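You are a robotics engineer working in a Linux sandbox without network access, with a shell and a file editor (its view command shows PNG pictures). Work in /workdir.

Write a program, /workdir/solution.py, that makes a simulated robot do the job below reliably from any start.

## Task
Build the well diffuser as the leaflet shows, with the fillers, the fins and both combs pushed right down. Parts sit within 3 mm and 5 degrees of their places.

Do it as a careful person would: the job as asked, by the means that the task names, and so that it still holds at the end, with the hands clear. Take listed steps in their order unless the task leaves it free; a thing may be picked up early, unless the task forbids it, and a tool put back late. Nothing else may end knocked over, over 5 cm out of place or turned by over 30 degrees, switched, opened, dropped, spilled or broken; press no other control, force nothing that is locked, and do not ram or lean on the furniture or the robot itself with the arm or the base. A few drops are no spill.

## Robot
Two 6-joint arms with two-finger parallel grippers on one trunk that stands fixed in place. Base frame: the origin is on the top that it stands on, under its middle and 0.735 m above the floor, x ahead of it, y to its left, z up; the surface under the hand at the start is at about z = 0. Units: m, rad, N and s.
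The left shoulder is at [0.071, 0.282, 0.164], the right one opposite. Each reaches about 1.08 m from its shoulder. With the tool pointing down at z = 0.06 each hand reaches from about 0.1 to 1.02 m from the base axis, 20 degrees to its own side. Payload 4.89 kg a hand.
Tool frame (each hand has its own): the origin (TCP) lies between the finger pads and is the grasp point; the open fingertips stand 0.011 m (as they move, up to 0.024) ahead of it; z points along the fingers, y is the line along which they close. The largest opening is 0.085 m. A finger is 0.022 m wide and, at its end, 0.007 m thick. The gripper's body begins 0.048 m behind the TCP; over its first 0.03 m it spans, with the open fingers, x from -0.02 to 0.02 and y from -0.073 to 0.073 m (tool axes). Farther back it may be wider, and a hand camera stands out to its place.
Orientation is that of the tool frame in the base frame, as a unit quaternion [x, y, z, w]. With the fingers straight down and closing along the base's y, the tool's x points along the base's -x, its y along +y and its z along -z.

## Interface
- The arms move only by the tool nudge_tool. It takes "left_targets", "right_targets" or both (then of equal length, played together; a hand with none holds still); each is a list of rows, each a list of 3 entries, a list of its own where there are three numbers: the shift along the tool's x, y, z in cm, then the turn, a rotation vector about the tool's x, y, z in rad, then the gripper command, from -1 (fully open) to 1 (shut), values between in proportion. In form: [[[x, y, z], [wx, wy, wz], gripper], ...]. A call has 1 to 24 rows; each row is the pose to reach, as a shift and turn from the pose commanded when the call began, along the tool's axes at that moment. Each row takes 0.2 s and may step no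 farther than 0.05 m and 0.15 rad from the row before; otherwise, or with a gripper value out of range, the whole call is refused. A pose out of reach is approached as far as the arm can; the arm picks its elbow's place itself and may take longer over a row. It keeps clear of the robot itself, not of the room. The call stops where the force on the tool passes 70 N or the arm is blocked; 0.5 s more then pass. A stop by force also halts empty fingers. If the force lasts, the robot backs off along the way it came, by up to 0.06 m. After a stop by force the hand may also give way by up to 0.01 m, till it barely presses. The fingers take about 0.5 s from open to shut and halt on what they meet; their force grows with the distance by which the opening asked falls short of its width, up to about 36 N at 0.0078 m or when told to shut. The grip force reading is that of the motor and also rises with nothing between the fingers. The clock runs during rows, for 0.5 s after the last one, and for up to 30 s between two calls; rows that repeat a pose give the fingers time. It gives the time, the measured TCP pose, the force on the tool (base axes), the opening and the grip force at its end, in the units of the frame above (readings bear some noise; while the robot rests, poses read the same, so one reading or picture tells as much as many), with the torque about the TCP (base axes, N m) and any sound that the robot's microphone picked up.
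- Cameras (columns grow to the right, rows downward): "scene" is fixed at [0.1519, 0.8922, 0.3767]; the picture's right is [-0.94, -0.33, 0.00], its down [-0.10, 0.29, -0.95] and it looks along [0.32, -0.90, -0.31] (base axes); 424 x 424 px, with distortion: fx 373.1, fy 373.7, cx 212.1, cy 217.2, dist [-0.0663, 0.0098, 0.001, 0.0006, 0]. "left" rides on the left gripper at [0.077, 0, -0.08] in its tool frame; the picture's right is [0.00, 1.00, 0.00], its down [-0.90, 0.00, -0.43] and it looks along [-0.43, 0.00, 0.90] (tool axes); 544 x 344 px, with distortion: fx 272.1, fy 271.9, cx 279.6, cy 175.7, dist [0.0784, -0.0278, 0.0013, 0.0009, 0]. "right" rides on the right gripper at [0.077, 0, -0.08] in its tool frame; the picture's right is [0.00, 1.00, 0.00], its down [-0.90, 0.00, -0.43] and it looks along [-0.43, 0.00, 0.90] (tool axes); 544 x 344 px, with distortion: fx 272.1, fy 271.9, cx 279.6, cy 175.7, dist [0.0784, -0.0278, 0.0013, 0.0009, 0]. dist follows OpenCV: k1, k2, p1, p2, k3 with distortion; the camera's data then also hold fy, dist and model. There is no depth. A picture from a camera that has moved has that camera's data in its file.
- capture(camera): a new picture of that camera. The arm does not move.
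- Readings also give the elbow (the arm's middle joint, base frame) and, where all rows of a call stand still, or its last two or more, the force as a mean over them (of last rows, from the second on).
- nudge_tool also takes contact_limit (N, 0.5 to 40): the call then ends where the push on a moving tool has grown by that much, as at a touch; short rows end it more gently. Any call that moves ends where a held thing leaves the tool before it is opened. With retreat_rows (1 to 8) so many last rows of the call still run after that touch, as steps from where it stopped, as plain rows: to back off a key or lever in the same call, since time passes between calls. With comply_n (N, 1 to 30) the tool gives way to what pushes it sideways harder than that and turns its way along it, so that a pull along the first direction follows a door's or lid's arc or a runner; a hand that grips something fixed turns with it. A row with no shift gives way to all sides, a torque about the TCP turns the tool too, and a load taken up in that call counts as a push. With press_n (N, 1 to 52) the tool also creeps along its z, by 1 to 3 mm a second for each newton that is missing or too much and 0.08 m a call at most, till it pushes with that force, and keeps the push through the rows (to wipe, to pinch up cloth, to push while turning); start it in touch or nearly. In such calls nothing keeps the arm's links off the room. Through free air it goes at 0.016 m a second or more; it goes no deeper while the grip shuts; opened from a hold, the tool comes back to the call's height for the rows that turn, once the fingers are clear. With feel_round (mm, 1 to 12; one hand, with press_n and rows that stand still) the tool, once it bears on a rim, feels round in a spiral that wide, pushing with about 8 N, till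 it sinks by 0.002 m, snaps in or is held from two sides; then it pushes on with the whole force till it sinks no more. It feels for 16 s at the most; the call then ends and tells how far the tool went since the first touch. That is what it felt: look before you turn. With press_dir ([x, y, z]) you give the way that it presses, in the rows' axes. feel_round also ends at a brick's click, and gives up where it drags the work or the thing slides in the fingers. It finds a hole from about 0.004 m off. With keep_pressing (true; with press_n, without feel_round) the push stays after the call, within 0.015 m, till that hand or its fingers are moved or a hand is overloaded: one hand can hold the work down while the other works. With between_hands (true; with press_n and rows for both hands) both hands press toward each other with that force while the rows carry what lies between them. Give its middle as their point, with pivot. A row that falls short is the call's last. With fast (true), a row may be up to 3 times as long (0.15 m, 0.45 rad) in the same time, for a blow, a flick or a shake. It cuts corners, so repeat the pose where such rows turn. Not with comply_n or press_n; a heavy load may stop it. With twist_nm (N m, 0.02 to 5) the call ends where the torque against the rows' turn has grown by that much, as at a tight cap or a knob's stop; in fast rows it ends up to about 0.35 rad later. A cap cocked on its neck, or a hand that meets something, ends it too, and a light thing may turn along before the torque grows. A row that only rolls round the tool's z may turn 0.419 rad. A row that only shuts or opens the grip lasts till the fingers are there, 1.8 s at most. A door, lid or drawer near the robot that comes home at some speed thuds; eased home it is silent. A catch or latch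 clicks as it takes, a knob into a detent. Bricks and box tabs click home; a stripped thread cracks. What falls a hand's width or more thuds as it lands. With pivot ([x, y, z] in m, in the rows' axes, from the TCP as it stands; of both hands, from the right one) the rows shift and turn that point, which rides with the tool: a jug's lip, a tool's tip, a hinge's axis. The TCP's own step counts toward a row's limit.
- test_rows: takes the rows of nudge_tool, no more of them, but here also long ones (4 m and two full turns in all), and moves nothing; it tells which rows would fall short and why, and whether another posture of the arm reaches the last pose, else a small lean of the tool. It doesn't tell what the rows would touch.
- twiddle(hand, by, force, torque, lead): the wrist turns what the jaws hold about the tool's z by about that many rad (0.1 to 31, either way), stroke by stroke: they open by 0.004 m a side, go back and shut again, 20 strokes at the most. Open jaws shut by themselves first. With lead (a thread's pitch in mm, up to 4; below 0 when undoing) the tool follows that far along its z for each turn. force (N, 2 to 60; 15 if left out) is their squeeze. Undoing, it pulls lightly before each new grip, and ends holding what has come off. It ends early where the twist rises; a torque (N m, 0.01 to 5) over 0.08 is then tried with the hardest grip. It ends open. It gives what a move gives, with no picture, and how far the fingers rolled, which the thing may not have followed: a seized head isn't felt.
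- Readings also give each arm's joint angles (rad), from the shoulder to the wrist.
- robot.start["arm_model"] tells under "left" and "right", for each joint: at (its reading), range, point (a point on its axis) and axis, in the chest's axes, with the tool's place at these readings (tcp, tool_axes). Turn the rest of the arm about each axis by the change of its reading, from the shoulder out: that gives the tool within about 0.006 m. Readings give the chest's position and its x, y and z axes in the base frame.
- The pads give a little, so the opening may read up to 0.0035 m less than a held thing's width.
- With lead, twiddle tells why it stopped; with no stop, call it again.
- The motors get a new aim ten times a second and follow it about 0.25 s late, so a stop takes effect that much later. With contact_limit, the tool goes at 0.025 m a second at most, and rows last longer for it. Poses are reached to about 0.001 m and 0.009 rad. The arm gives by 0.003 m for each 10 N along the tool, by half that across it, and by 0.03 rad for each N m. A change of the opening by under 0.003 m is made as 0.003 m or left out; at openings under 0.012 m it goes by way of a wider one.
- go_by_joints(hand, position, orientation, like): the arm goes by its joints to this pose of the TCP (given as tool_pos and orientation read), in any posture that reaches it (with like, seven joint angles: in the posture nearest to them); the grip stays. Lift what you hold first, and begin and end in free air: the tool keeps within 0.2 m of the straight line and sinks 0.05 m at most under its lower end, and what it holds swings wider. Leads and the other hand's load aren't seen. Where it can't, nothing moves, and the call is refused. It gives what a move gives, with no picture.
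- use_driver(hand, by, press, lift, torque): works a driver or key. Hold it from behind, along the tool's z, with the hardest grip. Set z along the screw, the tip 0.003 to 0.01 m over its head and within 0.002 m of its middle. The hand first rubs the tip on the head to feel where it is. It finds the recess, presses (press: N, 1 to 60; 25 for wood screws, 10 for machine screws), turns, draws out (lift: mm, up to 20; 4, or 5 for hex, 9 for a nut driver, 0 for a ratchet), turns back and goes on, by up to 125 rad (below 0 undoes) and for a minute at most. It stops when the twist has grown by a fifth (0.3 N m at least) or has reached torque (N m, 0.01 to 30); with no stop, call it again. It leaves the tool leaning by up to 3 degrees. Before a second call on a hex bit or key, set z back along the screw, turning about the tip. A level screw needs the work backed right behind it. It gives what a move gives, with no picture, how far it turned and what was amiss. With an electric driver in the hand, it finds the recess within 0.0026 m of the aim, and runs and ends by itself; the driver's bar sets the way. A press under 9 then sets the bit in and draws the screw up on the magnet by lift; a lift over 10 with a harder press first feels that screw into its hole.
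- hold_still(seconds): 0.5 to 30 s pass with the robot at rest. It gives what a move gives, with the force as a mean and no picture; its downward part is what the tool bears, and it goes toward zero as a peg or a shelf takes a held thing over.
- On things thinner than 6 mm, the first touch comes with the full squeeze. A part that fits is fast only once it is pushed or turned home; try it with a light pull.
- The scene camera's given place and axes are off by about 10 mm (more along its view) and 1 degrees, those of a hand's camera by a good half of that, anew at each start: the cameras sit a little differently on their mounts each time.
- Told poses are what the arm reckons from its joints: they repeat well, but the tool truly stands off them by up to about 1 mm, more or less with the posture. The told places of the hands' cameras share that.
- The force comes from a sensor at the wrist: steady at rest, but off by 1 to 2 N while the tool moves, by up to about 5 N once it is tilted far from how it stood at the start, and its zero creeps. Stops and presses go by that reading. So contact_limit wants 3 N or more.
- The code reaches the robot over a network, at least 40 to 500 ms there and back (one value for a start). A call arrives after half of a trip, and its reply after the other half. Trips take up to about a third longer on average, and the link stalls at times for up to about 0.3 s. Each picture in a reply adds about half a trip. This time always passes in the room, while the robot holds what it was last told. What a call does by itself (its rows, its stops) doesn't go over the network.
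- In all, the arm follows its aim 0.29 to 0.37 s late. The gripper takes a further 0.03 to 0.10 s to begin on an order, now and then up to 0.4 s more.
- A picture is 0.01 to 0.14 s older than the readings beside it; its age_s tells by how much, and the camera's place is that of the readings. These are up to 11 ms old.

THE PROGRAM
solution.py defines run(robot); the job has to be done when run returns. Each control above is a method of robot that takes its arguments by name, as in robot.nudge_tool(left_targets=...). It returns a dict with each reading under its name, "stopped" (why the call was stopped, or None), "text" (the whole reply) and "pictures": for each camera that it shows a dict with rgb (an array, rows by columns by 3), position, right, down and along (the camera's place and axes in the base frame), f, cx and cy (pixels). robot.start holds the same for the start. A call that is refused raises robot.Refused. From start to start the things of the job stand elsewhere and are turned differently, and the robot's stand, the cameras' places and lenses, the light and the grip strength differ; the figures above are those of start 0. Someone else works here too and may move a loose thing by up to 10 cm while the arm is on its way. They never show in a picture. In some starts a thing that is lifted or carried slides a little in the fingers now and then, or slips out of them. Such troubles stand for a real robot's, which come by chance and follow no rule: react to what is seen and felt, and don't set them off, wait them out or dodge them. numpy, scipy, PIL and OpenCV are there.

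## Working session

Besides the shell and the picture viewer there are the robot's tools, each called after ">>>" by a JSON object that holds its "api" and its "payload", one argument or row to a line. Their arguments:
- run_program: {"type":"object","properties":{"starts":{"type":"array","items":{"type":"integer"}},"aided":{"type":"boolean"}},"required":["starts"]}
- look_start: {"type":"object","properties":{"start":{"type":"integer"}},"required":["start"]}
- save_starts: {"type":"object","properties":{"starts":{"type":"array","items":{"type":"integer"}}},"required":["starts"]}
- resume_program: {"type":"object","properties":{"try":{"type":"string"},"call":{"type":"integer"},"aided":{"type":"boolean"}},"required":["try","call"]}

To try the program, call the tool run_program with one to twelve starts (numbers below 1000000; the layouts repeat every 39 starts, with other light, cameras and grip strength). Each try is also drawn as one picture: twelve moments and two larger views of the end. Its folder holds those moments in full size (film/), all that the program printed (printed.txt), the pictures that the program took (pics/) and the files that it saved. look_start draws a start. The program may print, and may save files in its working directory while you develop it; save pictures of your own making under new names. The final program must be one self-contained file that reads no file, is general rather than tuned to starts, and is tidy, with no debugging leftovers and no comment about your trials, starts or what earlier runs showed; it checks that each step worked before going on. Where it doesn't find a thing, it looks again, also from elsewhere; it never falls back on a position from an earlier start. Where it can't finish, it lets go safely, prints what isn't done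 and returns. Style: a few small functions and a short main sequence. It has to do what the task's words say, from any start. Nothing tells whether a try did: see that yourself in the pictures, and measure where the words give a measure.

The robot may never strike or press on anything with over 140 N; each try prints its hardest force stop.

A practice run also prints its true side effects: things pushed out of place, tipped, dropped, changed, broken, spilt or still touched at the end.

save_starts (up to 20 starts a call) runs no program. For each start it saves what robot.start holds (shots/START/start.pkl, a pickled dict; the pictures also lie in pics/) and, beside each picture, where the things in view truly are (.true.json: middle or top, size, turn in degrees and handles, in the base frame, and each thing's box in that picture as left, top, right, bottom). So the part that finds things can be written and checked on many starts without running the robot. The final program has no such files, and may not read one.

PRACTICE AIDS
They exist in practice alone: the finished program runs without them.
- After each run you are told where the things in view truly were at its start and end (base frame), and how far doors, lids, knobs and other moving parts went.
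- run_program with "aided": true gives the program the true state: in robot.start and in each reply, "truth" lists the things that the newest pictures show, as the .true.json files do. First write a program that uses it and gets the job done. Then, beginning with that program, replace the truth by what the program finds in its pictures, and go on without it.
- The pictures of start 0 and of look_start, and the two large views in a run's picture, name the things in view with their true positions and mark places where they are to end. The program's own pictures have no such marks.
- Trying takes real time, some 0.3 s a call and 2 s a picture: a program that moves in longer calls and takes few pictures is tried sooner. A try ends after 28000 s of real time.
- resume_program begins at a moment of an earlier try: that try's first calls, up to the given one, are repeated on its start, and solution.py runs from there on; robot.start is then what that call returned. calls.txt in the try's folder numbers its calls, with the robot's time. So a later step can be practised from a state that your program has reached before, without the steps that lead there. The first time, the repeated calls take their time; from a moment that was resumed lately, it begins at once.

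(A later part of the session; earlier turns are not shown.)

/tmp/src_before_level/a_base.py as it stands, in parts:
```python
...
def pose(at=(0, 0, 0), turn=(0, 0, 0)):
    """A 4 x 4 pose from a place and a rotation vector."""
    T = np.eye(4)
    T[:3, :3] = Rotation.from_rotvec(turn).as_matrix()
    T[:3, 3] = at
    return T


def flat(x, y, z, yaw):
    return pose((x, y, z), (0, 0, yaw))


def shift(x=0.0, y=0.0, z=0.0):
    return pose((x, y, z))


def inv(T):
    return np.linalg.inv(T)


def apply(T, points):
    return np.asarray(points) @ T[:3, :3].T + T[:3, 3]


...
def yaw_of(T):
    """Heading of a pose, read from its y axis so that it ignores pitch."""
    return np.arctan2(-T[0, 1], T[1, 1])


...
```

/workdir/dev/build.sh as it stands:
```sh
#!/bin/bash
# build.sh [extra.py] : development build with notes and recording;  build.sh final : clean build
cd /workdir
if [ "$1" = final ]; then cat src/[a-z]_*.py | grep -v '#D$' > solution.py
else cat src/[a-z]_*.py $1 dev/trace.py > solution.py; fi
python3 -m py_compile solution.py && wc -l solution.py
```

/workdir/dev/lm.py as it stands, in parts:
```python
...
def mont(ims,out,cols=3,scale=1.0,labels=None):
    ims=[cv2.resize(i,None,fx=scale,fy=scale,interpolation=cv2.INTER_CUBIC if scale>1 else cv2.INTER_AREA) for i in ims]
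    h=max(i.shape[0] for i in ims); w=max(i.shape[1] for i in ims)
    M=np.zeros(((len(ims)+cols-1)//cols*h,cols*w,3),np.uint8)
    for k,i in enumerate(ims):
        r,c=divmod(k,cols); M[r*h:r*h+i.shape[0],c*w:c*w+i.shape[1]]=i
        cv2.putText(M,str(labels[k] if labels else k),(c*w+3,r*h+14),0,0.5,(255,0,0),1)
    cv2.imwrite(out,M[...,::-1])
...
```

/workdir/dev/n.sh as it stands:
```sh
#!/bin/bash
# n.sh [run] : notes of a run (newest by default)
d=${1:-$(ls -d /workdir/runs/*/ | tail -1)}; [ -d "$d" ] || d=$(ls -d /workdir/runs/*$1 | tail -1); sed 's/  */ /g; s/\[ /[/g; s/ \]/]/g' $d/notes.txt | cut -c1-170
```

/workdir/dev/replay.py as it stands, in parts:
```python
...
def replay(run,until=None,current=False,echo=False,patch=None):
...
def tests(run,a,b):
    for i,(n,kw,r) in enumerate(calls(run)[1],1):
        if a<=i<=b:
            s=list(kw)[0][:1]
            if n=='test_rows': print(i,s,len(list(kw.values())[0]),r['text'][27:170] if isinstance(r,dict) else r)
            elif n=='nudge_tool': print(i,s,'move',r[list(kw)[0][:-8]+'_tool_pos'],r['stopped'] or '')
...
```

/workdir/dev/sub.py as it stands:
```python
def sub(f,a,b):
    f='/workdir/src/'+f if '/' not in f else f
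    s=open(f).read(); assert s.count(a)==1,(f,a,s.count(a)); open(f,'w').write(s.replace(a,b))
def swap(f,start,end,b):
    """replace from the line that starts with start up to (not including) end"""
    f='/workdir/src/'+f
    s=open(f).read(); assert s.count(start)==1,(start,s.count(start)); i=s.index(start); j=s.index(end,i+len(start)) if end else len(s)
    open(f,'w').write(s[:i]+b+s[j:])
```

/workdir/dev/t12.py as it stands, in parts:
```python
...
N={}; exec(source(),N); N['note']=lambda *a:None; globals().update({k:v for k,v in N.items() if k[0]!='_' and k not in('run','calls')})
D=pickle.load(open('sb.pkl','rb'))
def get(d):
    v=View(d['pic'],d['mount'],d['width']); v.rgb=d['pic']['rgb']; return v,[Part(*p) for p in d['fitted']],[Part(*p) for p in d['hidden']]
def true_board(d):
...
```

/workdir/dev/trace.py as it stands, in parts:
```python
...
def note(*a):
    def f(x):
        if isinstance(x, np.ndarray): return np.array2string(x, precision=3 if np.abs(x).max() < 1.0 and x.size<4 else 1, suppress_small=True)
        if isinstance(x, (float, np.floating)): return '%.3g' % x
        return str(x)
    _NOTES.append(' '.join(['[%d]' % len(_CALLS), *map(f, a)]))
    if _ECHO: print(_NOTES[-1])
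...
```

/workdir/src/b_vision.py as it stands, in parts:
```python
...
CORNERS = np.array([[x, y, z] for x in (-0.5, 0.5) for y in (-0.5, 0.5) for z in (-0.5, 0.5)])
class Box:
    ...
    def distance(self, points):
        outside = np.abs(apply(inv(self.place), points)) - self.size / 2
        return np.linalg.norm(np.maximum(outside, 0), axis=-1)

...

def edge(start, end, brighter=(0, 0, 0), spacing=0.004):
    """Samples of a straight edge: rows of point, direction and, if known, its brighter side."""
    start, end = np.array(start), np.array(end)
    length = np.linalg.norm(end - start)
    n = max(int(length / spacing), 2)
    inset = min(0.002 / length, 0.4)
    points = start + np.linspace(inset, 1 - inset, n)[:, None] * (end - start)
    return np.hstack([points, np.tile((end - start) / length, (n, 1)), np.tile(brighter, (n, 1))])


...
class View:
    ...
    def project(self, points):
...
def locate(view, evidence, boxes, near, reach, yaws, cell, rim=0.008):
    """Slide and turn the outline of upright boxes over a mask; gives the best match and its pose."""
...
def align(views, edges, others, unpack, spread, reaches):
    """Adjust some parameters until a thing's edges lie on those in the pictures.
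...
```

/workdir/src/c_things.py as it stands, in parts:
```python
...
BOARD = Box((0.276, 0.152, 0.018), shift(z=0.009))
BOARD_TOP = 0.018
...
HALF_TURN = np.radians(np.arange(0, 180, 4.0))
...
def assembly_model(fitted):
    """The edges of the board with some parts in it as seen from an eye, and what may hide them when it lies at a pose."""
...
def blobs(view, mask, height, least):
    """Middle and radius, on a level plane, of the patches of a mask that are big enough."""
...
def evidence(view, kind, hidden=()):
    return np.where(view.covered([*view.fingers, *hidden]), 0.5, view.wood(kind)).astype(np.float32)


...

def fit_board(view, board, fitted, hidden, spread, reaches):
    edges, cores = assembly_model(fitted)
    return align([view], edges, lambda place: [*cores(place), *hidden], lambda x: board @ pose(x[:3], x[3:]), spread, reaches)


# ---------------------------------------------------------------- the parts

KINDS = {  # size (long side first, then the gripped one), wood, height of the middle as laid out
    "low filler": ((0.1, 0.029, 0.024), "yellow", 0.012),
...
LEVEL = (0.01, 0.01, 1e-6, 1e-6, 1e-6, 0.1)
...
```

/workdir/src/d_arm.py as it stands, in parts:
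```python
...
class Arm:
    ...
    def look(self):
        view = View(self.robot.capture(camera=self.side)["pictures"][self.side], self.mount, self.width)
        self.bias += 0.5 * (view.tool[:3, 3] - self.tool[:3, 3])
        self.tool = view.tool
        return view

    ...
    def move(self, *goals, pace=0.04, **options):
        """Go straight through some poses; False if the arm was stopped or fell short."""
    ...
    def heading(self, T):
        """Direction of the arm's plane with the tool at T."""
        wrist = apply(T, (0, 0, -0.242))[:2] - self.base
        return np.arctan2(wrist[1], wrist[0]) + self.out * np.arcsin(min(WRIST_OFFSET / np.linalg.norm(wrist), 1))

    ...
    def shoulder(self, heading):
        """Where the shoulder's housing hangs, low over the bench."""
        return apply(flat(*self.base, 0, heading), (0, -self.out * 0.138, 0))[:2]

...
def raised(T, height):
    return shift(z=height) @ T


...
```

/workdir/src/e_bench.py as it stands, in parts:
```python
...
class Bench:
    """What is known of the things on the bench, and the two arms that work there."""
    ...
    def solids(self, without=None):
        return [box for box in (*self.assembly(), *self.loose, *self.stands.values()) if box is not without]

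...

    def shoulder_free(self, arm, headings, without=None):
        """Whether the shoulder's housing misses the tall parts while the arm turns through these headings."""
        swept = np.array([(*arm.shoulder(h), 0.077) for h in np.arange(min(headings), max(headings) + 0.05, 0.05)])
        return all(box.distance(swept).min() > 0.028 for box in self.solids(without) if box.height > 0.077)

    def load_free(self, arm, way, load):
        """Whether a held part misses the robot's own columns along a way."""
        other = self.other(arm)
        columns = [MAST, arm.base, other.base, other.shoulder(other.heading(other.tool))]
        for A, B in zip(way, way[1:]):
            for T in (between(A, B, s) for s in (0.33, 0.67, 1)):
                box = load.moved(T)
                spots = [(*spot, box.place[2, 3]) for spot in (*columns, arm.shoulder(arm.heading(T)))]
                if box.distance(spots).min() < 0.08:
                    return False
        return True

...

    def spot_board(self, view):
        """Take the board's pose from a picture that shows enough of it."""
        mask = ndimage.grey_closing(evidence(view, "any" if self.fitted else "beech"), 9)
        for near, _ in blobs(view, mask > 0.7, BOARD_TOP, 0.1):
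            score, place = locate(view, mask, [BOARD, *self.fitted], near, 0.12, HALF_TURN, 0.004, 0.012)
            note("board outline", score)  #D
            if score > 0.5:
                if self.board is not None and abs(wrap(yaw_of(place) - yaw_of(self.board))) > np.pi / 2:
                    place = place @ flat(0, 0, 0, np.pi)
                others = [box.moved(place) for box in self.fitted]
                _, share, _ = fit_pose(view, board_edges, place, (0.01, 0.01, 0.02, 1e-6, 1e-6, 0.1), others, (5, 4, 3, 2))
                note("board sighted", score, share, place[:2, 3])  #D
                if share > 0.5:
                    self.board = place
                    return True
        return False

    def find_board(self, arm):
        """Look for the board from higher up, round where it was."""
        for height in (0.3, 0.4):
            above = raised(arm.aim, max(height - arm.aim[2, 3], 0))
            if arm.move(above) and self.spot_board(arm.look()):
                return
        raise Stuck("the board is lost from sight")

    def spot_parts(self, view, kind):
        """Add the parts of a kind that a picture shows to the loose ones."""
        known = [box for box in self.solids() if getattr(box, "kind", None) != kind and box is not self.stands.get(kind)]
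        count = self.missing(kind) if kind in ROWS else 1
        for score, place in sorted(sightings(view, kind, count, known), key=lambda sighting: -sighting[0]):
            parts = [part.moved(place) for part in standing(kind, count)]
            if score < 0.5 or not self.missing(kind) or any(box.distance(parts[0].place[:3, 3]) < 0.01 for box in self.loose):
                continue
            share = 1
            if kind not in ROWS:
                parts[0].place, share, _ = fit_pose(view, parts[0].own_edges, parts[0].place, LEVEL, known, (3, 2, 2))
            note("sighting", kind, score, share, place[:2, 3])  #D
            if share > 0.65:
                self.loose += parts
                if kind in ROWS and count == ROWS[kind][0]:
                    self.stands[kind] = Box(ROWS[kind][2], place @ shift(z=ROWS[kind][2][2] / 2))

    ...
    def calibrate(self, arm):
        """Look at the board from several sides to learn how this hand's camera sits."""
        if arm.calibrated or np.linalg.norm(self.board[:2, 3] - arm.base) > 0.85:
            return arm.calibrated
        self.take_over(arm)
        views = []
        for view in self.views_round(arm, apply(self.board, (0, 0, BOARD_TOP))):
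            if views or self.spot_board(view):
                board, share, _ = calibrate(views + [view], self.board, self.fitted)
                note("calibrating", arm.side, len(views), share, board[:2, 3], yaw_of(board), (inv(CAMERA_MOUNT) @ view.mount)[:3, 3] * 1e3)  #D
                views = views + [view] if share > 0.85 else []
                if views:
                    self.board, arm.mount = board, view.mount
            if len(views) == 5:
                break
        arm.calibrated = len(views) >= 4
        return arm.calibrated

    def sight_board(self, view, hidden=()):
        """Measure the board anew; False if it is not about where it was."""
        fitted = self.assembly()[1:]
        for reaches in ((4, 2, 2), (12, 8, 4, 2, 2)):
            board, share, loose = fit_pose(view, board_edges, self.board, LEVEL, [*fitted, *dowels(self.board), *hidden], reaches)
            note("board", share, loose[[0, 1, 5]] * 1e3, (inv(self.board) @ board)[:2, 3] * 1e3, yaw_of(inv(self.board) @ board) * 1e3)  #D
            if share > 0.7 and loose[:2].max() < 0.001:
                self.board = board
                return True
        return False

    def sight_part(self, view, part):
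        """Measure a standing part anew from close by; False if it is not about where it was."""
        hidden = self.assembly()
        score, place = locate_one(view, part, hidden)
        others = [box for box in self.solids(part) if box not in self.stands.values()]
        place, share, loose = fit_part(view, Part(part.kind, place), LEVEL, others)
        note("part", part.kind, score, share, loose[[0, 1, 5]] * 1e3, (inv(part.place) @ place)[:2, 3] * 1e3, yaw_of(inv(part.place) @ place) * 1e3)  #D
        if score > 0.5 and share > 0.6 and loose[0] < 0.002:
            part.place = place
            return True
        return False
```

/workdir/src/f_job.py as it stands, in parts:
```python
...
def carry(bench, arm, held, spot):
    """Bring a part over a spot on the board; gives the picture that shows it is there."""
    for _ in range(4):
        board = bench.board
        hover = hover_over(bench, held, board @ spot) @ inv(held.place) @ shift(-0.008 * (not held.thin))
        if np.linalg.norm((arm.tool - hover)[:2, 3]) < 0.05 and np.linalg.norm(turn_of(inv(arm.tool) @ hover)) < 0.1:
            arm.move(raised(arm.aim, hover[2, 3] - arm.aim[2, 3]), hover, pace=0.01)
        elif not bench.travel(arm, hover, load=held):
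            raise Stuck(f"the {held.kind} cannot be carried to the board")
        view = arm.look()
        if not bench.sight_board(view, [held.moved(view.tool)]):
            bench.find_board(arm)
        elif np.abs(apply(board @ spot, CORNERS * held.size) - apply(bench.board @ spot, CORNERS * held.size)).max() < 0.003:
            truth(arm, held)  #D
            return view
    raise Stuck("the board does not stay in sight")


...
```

```bash
cd /workdir/dev; cat > t14.py <<'E'
from t12 import *
ims=[];L=[]
for r,c in (('027_start1',298),('027_start1',95),('027_start3',454),('027_start8',600),('027_start0',480),('027_start6',382)):
    d=min((d for d in D if d['run']==r),key=lambda d:abs(d['call']-c)); v,F,H=get(d)
    m=evidence(v,'any',H); ims.append(np.hstack([v.rgb,np.dstack([m*255]*3).astype(np.uint8)])); L.append(f"{r[-1]}:{d['call']} {v.white.round(2)}")
mont(ims,'m.png',2,0.7,L)
d=[d for d in D if d['run']=='027_start1'][-1]; v,F,H=get(d)
for p in [(0.11,0.072,0.018),(0.068,0.0,0.018),(-0.1,0.072,0.018),(0.068,-0.072,0.018)]:
    u=v.project(apply(d['board'],p)).round().astype(int); print(u,v.warm[u[1],u[0]],v.cool[u[1],u[0]],v.bright[u[1],u[0]])
E
python3 t14.py
```

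```text
[377  74] 0.50334734 -0.6921054 -0.6326076
[322 153] 0.64551896 -0.7877507 -1.501821
[129  74] 0.512731 -0.7409003 -0.87649584
[317 215] 0.472233 -0.62259793 -0.64357185
```

View /workdir/dev/m.png

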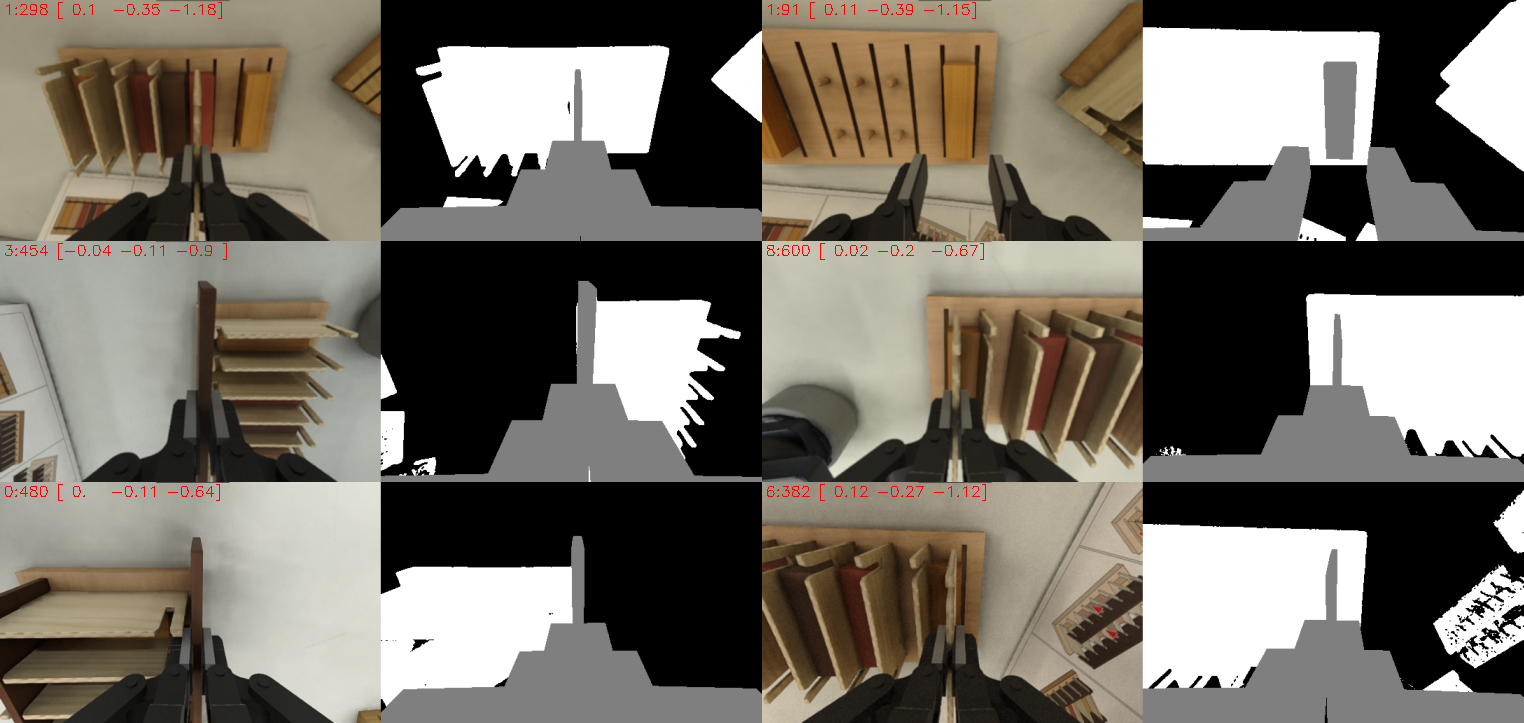

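```bash
cd /workdir/dev; python3 - <<'E'
from sub import *
swap('c_things.py','def fit_board(','''

# ---------------------------------------------------------------- the parts''','''def fit_board(view, guess, fitted, hidden, spread, reaches):
    """The best fit of the board's edges from a guess, or from a little beside it; gives the share that fits and the pose."""
    edges, cores = assembly_model(fitted)
    fits = []
    for x, y in ((0, 0), (-0.004, 0), (0.004, 0), (0, -0.003), (0, 0.003)):
        place, share, _ = align([view], edges, lambda place: [*cores(place), *hidden],
                                lambda change: guess @ shift(x, y) @ pose(change[:3], change[3:]), spread, reaches)
        fits.append((share, place))
        if share > 0.78:
            break
    return max(fits, key=lambda fit: fit[0])
''')
swap('e_bench.py','    def spot_board(','    def spot_parts(','''    def spot_board(self, view):
        """Take the empty board's rough pose from a picture that shows enough of it."""
        mask = ndimage.grey_closing(evidence(view, "beech"), 9)
        for near, _ in blobs(view, mask > 0.7, BOARD_TOP, 0.1):
            score, place = locate(view, mask, [BOARD], near, 0.12, HALF_TURN, 0.004, 0.012)
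            note("board outline", score)  #D
            if score > 0.5 and fit_board(view, place, [], [], (0.01, 0.01, 0.02, 1e-6, 1e-6, 0.1), (5, 4, 3, 2))[0] > 0.5:
                self.board = place
                return True
        return False

''')
swap('e_bench.py','    def sight_board(','    def sight_part(','''    def sight_board(self, view, hidden=()):
        """Measure the board anew, which may have been moved; False if the picture does not show it well."""
        yaws = yaw_of(self.board) + np.radians(np.arange(-32, 33, 2.0))
        _, outline = locate(view, evidence(view, "any", hidden), [BOARD, *self.fitted], self.board[:2, 3], 0.12, yaws, 0.003, 0.012)
        share, board = fit_board(view, self.board, self.fitted, hidden, LEVEL, (4, 2, 2))
        moved = apart(BOARD, outline, board) > 0.012
        if moved:
            share, board = max((share, board), fit_board(view, outline, self.fitted, hidden, LEVEL, (8, 4, 2, 2)), key=lambda fit: fit[0])
        note("board", share, "outline %.0f" % (apart(BOARD, outline, board) * 1e3), (inv(self.board) @ board)[:2, 3] * 1e3, yaw_of(inv(self.board) @ board) * 1e3)  #D
        if share > (0.55 if apart(BOARD, outline, board) < 0.012 else 0.75):
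            self.board = board
            return True
        return False

''')
sub('e_bench.py','''        moved = apart(BOARD, outline, board) > 0.012
        if moved:''','''        if apart(BOARD, outline, board) > 0.012:''')
sub('b_vision.py','''def edge(start''','''def apart(box, A, B):
    """How far a box's corners lie apart between two poses."""
    return np.linalg.norm(apply(A, CORNERS * box.size) - apply(B, CORNERS * box.size), axis=1).max()


def edge(start''')
sub('f_job.py','''        if not bench.sight_board(view, [held.moved(view.tool)]):
            bench.find_board(arm)
        elif np.abs(apply(board @ spot, CORNERS * held.size) - apply(bench.board @ spot, CORNERS * held.size)).max() < 0.003:''',
'''        if not bench.sight_board(view, [held.moved(view.tool)]):
            arm.move(raised(arm.aim, 0.16))
            bench.sight_board(arm.look(), [held.moved(arm.tool)])
        elif apart(held, board @ spot, bench.board @ spot) < 0.003:''')
sub('e_bench.py','''            if views or self.spot_board(view):''','''            if views or self.fitted or self.spot_board(view):''')
E
cat > t15.py <<'E'
from t12 import *
import time
rng=np.random.default_rng(0)
R=[];t0=time.time()
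for d in D[int(sys.argv[1])::3]:
    v,F,H=get(d); B=true_board(d); row=[len(F)]
    for k in range(3):
        b=Bench.__new__(Bench); b.fitted=F
        a=rng.uniform(0,6.28); r=rng.uniform(0.015,0.1)
        b.board=B@(flat(*rng.normal(0,0.0015,2),0,rng.normal(0,0.005)) if k==0 else flat(0.034,0,0,0) if k==1 else flat(r*np.cos(a),r*np.sin(a),0,rng.uniform(-.3,.3)))
        log=[]; N['note']=lambda *a:log.append(a[1:3])
        ok=b.sight_board(v,H); e=apart(BOARD,B,b.board)*1e3
        if not ok or e>3.5 or (k==0 and int(log[0][1].split()[1])>8): print(d['run'][-1],d['call'],len(F),k,ok,'%.1f'%e,log)
print(time.time()-t0)
E
python3 t15.py 0 & python3 t15.py 1 > /tmp/o1; wait; cat /tmp/o1
```

```text
0 151 3 2 False 82.9 [(np.float64(0.3525423728813559), 'outline 9')]
0 185 4 2 False 106.8 [(np.float64(0.6927710843373494), 'outline 14')]
0 244 6 2 False 76.8 [(np.float64(0.38162544169611307), 'outline 3')]
0 274 7 2 False 76.4 [(np.float64(0.5355329949238579), 'outline 8')]
0 329 9 2 False 137.1 [(np.float64(0.41335740072202165), 'outline 16')]
0 359 10 2 False 81.1 [(np.float64(0.47611202635914335), 'outline 10')]
0 388 11 2 False 108.6 [(np.float64(0.5105348460291734), 'outline 12')]
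0 417 12 1 True 34.4 [(np.float64(0.710077519379845), 'outline 1')]
0 417 12 2 True 34.4 [(np.float64(0.7060653188180405), 'outline 12')]
0 450 13 2 False 69.7 [(np.float64(0.3321976149914821), 'outline 8')]
0 490 14 2 False 70.7 [(np.float64(0.3798076923076923), 'outline 7')]
1 181 5 2 False 110.2 [(np.float64(0.47058823529411764), 'outline 13')]
1 210 6 1 False 34.0 [(np.float64(0.3967391304347826), 'outline 26')]
1 238 7 2 False 70.2 [(np.float64(0.22506393861892582), 'outline 6')]
1 270 8 2 False 39.7 [(np.float64(0.7444933920704846), 'outline 13')]
3 76 0 0 True 1.3 [(np.float64(0.9459459459459459), 'outline 12')]
3 76 0 1 True 33.3 [(np.float64(1.0), 'outline 42')]
3 180 4 2 False 63.9 [(np.float64(0.5194805194805194), 'outline 6')]
3 210 5 2 False 99.4 [(np.float64(0.45064377682403434), 'outline 5')]
3 244 6 2 False 101.0 [(np.float64(0.46645367412140576), 'outline 0')]
3 276 7 2 False 76.1 [(np.float64(0.4029126213592233), 'outline 11')]
3 341 9 2 False 99.1 [(np.float64(0.4876325088339223), 'outline 13')]
3 407 11 2 False 64.4 [(np.float64(0.3157894736842105), 'outline 58')]
3 436 12 1 True 33.8 [(np.float64(0.7292263610315186), 'outline 1')]
3 436 12 2 False 123.5 [(np.float64(0.3140096618357488), 'outline 14')]
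6 204 6 2 False 97.5 [(np.float64(0.5102739726027398), 'outline 10')]
6 233 7 2 False 131.5 [(np.float64(0.3230088495575221), 'outline 7')]
6 261 8 2 False 115.1 [(np.float64(0.5490981963927856), 'outline 9')]
6 378 12 1 True 34.5 [(np.float64(0.6146272855133614), 'outline 9')]
6 378 12 2 False 103.2 [(np.float64(0.5300171526586621), 'outline 7')]
6 468 14 2 True 33.7 [(np.float64(0.5982905982905983), 'outline 7')]
8 62 0 1 True 34.2 [(np.float64(0.9408284023668639), 'outline 46')]
8 91 1 2 False 124.4 [(np.float64(0.6666666666666666), 'outline 14')]
8 407 5 2 False 102.1 [(np.float64(0.4979919678714859), 'outline 7')]
8 435 6 2 False 42.6 [(np.float64(0.5353846153846153), 'outline 9')]
8 494 8 2 False 121.9 [(np.float64(0.4072657743785851), 'outline 5')]
8 523 9 2 False 80.8 [(np.float64(0.735), 'outline 14')]
8 552 10 2 False 110.2 [(np.float64(0.45384615384615384), 'outline 2')]
8 581 11 2 False 89.8 [(np.float64(0.33746130030959753), 'outline 9')]
8 611 12 1 True 34.4 [(np.float64(0.7245949926362297), 'outline 1')]
8 611 12 2 True 34.4 [(np.float64(0.727540500736377), 'outline 7')]
8 640 13 1 True 34.1 [(np.float64(0.6556291390728477), 'outline 1')]
4 133 2 2 True 22.7 [(np.float64(0.574468085106383), 'outline 2')]
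4 247 5 2 False 77.3 [(np.float64(0.3865546218487395), 'outline 4')]
4 319 7 2 False 90.8 [(np.float64(0.7292682926829268), 'outline 14')]
4 353 8 2 False 57.2 [(np.float64(0.5183752417794971), 'outline 7')]
4 465 12 1 True 33.8 [(np.float64(0.6726998491704375), 'outline 8')]
4 465 12 2 False 85.7 [(np.float64(0.4582701062215478), 'outline 10')]
9 145 3 2 True 10.4 [(np.float64(0.7272727272727273), 'outline 3')]
9 248 7 2 False 79.1 [(np.float64(0.45774647887323944), 'outline 4')]
9 409 13 2 False 129.2 [(np.float64(0.2957446808510638), 'outline 6')]
9 473 14 1 False 34.0 [(np.float64(0.7161125319693095), 'outline 32')]
154.02804923057556
0 161 3 2 False 82.9 [(np.float64(0.4126984126984127), 'outline 9')]
0 203 5 2 False 106.8 [(np.float64(0.18617021276595744), 'outline 3')]
0 344 10 2 False 137.1 [(np.float64(0.48154093097913325), 'outline 16')]
0 371 11 2 False 81.1 [(np.float64(0.5258764607679466), 'outline 11')]
0 402 12 2 False 108.6 [(np.float64(0.5173501577287066), 'outline 12')]
1 60 0 0 True 1.6 [(np.float64(0.9753694581280788), 'outline 11')]
1 192 5 2 False 110.2 [(np.float64(0.45217391304347826), 'outline 8')]
1 251 7 2 False 70.2 [(np.float64(0.7313432835820896), 'outline 12')]
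3 195 5 2 False 63.9 [(np.float64(0.5485232067510548), 'outline 9')]
3 227 6 2 False 99.4 [(np.float64(0.4340277777777778), 'outline 10')]
3 262 7 2 False 101.0 [(np.float64(0.36069651741293535), 'outline 2')]
3 358 10 2 False 99.1 [(np.float64(0.5109375), 'outline 13')]
3 419 12 2 False 64.4 [(np.float64(0.3157894736842105), 'outline 9')]
3 454 13 2 False 123.5 [(np.float64(0.323943661971831), 'outline 17')]
6 89 1 2 False 114.3 [(np.float64(0.28761061946902655), 'outline 3')]
6 154 4 2 False 68.0 [(np.float64(0.43097643097643096), 'outline 9')]
6 208 6 1 False 34.0 [(np.float64(0.5963855421686747), 'outline 22')]
6 208 6 2 False 97.5 [(np.float64(0.3486238532110092), 'outline 87')]
6 237 7 2 False 131.5 [(np.float64(0.3776041666666667), 'outline 5')]
6 265 8 2 False 115.1 [(np.float64(0.3284313725490196), 'outline 13')]
6 294 9 1 False 34.0 [(np.float64(0.5686274509803921), 'outline 29')]
6 323 10 1 False 34.0 [(np.float64(0.524822695035461), 'outline 29')]
6 323 10 2 False 84.0 [(np.float64(0.5227686703096539), 'outline 3')]
6 355 11 1 False 34.0 [(np.float64(0.5643340857787811), 'outline 27')]
6 355 11 2 False 76.1 [(np.float64(0.5139664804469274), 'outline 6')]
6 382 12 1 False 34.0 [(np.float64(0.5603644646924829), 'outline 23')]
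6 382 12 2 False 103.2 [(np.float64(0.5174603174603175), 'outline 6')]
6 431 13 0 True 1.0 [(np.float64(0.7803030303030303), 'outline 62')]
6 431 13 1 False 34.0 [(np.float64(0.3888888888888889), 'outline 59')]
6 431 13 2 False 26.1 [(np.float64(0.5954198473282443), 'outline 62')]
6 473 14 0 True 1.3 [(np.float64(0.7676056338028169), 'outline 36')]
6 473 14 1 False 34.0 [(np.float64(0.32989690721649484), 'outline 50')]
6 473 14 2 False 66.6 [(np.float64(0.14035087719298245), 'outline 13')]
8 104 2 2 False 124.4 [(np.float64(0.3333333333333333), 'outline 8')]
8 391 5 2 False 97.4 [(np.float64(0.4765957446808511), 'outline 10')]
8 419 6 2 False 102.1 [(np.float64(0.4523076923076923), 'outline 9')]
8 509 9 2 False 121.9 [(np.float64(0.4751552795031056), 'outline 5')]
8 567 11 2 False 110.2 [(np.float64(0.3343558282208589), 'outline 17')]
8 596 12 2 False 89.8 [(np.float64(0.610803324099723), 'outline 14')]
8 632 13 1 True 34.1 [(np.float64(0.6719817767653758), 'outline 8')]
8 632 13 2 True 34.1 [(np.float64(0.6651480637813212), 'outline 8')]
8 644 13 1 True 34.1 [(np.float64(0.6644591611479028), 'outline 1')]
4 140 2 2 True 10.7 [(np.float64(0.6383561643835617), 'outline 4')]
4 259 5 2 False 77.3 [(np.float64(0.424), 'outline 6')]
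4 328 7 2 False 90.8 [(np.float64(0.7048346055979644), 'outline 15')]
4 364 8 2 False 57.2 [(np.float64(0.4843137254901961), 'outline 11')]
4 483 13 1 True 34.7 [(np.float64(0.7593123209169055), 'outline 31')]
4 483 13 2 False 85.7 [(np.float64(0.41372141372141374), 'outline 16')]
9 107 2 2 True 10.7 [(np.float64(0.6470588235294118), 'outline 3')]
9 190 5 2 False 103.4 [(np.float64(0.49583333333333335), 'outline 13')]
9 263 8 2 False 79.1 [(np.float64(0.5355871886120996), 'outline 5')]
9 379 12 1 True 33.7 [(np.float64(0.6297335203366059), 'outline 1')]
9 416 13 2 False 129.2 [(np.float64(0.36939313984168864), 'outline 10')]
9 453 14 1 True 35.0 [(np.float64(0.7889688249400479), 'outline 29')]
164.16058802604675
```

```bash
cd /workdir/dev; python3 - <<'E'
from sub import *
sub('e_bench.py','''        yaws = yaw_of(self.board) + np.radians(np.arange(-32, 33, 2.0))
        _, outline = locate(view, evidence(view, "any", hidden), [BOARD, *self.fitted], self.board[:2, 3], 0.12, yaws, 0.003, 0.012)
''','''        mask, outline = evidence(view, "any", hidden), self.board
        for reach, turn in ((0.11, 0.5), (0.05, 0.2), (0.02, 0.08)):
            yaws = yaw_of(outline) + np.linspace(-turn, turn, 11)
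            _, outline = locate(view, mask, [BOARD, *self.fitted], outline[:2, 3], reach, yaws, 0.0025, 0.012)
''')
E
python3 t15.py 0 & python3 t15.py 1 > /tmp/o1; wait; cat /tmp/o1
```

```text
0 417 12 1 True 34.4 [(np.float64(0.710077519379845), 'outline 1')]
0 417 12 2 True 34.4 [(np.float64(0.7060653188180405), 'outline 3')]
1 83 1 1 False 34.0 [(np.float64(0.7252747252747253), 'outline 23')]
1 181 5 1 True 5.9 [(np.float64(0.7380952380952381), 'outline 8')]
3 76 0 0 True 1.3 [(np.float64(0.9459459459459459), 'outline 10')]
3 76 0 1 True 33.3 [(np.float64(1.0), 'outline 38')]
3 436 12 1 True 33.8 [(np.float64(0.7292263610315186), 'outline 1')]
6 378 12 1 True 34.5 [(np.float64(0.6146272855133614), 'outline 4')]
8 611 12 1 True 34.4 [(np.float64(0.7245949926362297), 'outline 2')]
8 611 12 2 True 34.4 [(np.float64(0.7231222385861561), 'outline 6')]
8 640 13 1 True 34.1 [(np.float64(0.6556291390728477), 'outline 5')]
4 465 12 1 True 33.8 [(np.float64(0.6726998491704375), 'outline 1')]
4 465 12 2 True 33.8 [(np.float64(0.6586102719033232), 'outline 4')]
9 473 14 1 False 34.0 [(np.float64(0.7161125319693095), 'outline 36')]
136.55546474456787
0 434 13 1 True 35.2 [(np.float64(0.8512110726643599), 'outline 35')]
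0 434 13 2 True 7.9 [(np.float64(0.7484662576687117), 'outline 5')]
3 419 12 1 True 33.8 [(np.float64(0.6346153846153846), 'outline 4')]
3 454 13 2 True 35.7 [(np.float64(0.5683962264150944), 'outline 4')]
3 467 13 2 True 35.9 [(np.float64(0.6029776674937966), 'outline 6')]
6 431 13 0 True 1.0 [(np.float64(0.7803030303030303), 'outline 41')]
6 431 13 1 False 34.0 [(np.float64(0.3888888888888889), 'outline 81')]
6 431 13 2 False 26.1 [(np.float64(0.5954198473282443), 'outline 57')]
6 473 14 0 True 1.3 [(np.float64(0.7676056338028169), 'outline 38')]
6 473 14 1 False 34.0 [(np.float64(0.32989690721649484), 'outline 57')]
6 473 14 2 False 66.6 [(np.float64(0.1827956989247312), 'outline 7')]
8 632 13 1 True 34.1 [(np.float64(0.6719817767653758), 'outline 0')]
8 632 13 2 True 34.1 [(np.float64(0.6697038724373576), 'outline 6')]
8 644 13 1 True 34.1 [(np.float64(0.6644591611479028), 'outline 3')]
4 483 13 1 True 34.7 [(np.float64(0.7593123209169055), 'outline 35')]
9 379 12 1 True 33.7 [(np.float64(0.6297335203366059), 'outline 5')]
9 453 14 1 True 35.0 [(np.float64(0.7889688249400479), 'outline 33')]
140.98314094543457
```

```bash
cd /workdir/dev; python3 - <<'E'
from sub import *
sub('f_job.py','''        if not bench.sight_board(view, [held.moved(view.tool)]):
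            arm.move(raised(arm.aim, 0.16))
            bench.sight_board(arm.look(), [held.moved(arm.tool)])
        elif apart(held, board @ spot, bench.board @ spot) < 0.003:''','''        seen = bench.sight_board(view, [held.moved(view.tool)])
        if not seen:
            arm.move(raised(hover, 0.16))
            seen = bench.sight_board(arm.look(), [held.moved(arm.tool)])
            arm.move(hover)
        if seen and apart(held, board @ spot, bench.board @ spot) < 0.003:''')
E
./n.sh 027_start2; python3 -c "
from replay import *
tests('027_start2',1,47)
ns=replay('027_start2'); b=ns['bench']
for a in b.arms: print(a.side,a.heading(a.tool),a.tool[:3,3])
a=b.arms[0]
for h in np.arange(-1.2,1.5,0.1): print('%.1f'%h, a.shoulder(h), '%.3f'%min(x.distance((*a.shoulder(h),0.077)) for x in b.loose if x.kind=='fin'))
"
```

```text
[5] board outline 0.916
[5] board sighted 0.916 0.994 [0.24 0.117]
[8] board outline 0.864
[8] board sighted 0.864 0.992 [0.253 0.115]
[8] calibrating left 0 1 [0.249 0.116] 0.00516 [0.2 0.2 -9.3]
[11] calibrating left 1 0.995 [0.251 0.113] 0.00659 [1.7 3.6 -8.9]
[14] calibrating left 2 0.998 [0.25 0.112] 0.013 [0.5 3. -8.8]
[17] calibrating left 3 0.996 [0.25 0.112] 0.013 [0.1 3. -8.8]
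[20] calibrating left 4 0.998 [0.25 0.113] 0.0121 [0.4 3.3 -8.9]
[20] sighting fin 0.703 1 [0.223 0.362]
[20] sighting low filler 0.716 0.86 [0.132 -0.061]
[20] sighting low filler 0.694 1 [0.103 -0.174]
[20] sighting middling filler 0.738 0.911 [0.252 -0.095]
[20] sighting high filler 0.818 0.956 [0.355 -0.218]
[29] board outline 0.937
[29] board sighted 0.937 0.998 [0.248 0.11]
[29] calibrating right 0 0.998 [0.253 0.113] 0.017 [0.2 -0.3 7.2]
[32] calibrating right 1 0.998 [0.251 0.11] 0.0163 [1. -5.2 6.5]
[35] calibrating right 2 0.999 [0.25 0.112] 0.0109 [0.5 -3.3 7.1]
[38] calibrating right 3 0.999 [0.25 0.112] 0.0113 [0.3 -3.6 6.9]
[41] calibrating right 4 1 [0.25 0.112] 0.0126 [0.1 -3.9 6.9]
[41] sighting comb 0.598 1 [0.342 -0.337]
[41] sighting middling filler 0.615 0.985 [0.079 -0.274]
[47] sighting fin 0.629 1 [0.221 0.363]
1 r 5 
2 r move [0.5603, -0.286, 0.4197] 
3 l 3 
4 l move [0.369, 0.2502, 0.4373] 
6 l 5 
7 l move [0.2729, 0.0623, 0.3353] 
9 l 4 
10 l move [0.2151, 0.0563, 0.2186] 
12 l 4 
13 l move [0.2853, 0.1348, 0.1587] 
15 l 5 
16 l move [0.2867, 0.1569, 0.1668] 
18 l 5 
19 l move [0.2064, 0.0822, 0.1589] 
21 l 8 
22 l move [0.5099, 0.3318, 0.4004] 
23 l move [0.5765, 0.3887, 0.4198] 
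24 r 4 
25 r move [0.3492, -0.2003, 0.4381] 
27 r 6 
28 r move [0.2711, 0.1729, 0.3359] 
30 r 4 
31 r move [0.3125, 0.1325, 0.219] 
33 r 4 
34 r move [0.2072, 0.1361, 0.1589] 
36 r 5 
37 r move [0.1905, 0.1231, 0.1667] 
39 r 5 
40 r move [0.2987, 0.1085, 0.1591] 
42 r 11 
43 r move [0.3597, -0.5813, 0.3895] 
44 r move [0.3239, -0.8661, 0.4196] 
45 l 5 
46 l move [0.2917, 0.362, 0.4378] 
Not finished: the left arm cannot make room
left 0.25072234890877887 [0.29 0.36 0.44]
right -1.2968572806424714 [ 0.32 -0.87  0.42]
-1.2 [-0.07  0.37] 0.204
-1.1 [-0.06  0.36] 0.195
-1.0 [-0.06  0.35] 0.185
-0.9 [-0.05  0.33] 0.174
-0.8 [-0.04  0.32] 0.163
-0.7 [-0.03  0.31] 0.152
-0.6 [-0.02  0.31] 0.140
-0.5 [-0.01  0.3 ] 0.128
-0.4 [0.01 0.29] 0.116
-0.3 [0.02 0.29] 0.103
-0.2 [0.03 0.28] 0.090
-0.1 [0.05 0.28] 0.077
0.0 [0.06 0.28] 0.063
0.1 [0.07 0.28] 0.050
0.2 [0.09 0.28] 0.036
0.3 [0.1  0.29] 0.022
0.4 [0.11 0.29] 0.009
0.5 [0.13 0.3 ] 0.000
0.6 [0.14 0.31] 0.012
0.7 [0.15 0.31] 0.000
0.8 [0.16 0.32] 0.008
0.9 [0.17 0.33] 0.003
1.0 [0.18 0.35] 0.007
1.1 [0.18 0.36] 0.003
1.2 [0.19 0.37] 0.006
1.3 [0.19 0.38] 0.004
1.4 [0.2 0.4] 0.006
```

```bash
cd /workdir/dev; python3 - <<'E'
from sub import *
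swap('e_bench.py','    def shoulder_free(','    def load_free(','''    def shoulder_free(self, arm, headings, without=None):
        """Whether the shoulder's housing misses the tall parts while the arm turns through these headings."""
        swept = np.array([(*arm.shoulder(h), 0.077) for h in (arm.heading(arm.aim), *np.linspace(min(headings), max(headings), 50))])
        gaps = [box.distance(swept) for box in self.solids(without) if box.height > 0.077]
        return all(gap.min() > min(0.028, gap[0] - 0.002) for gap in gaps)

''')
E
./build.sh
```

```text
1259 solution.py
```

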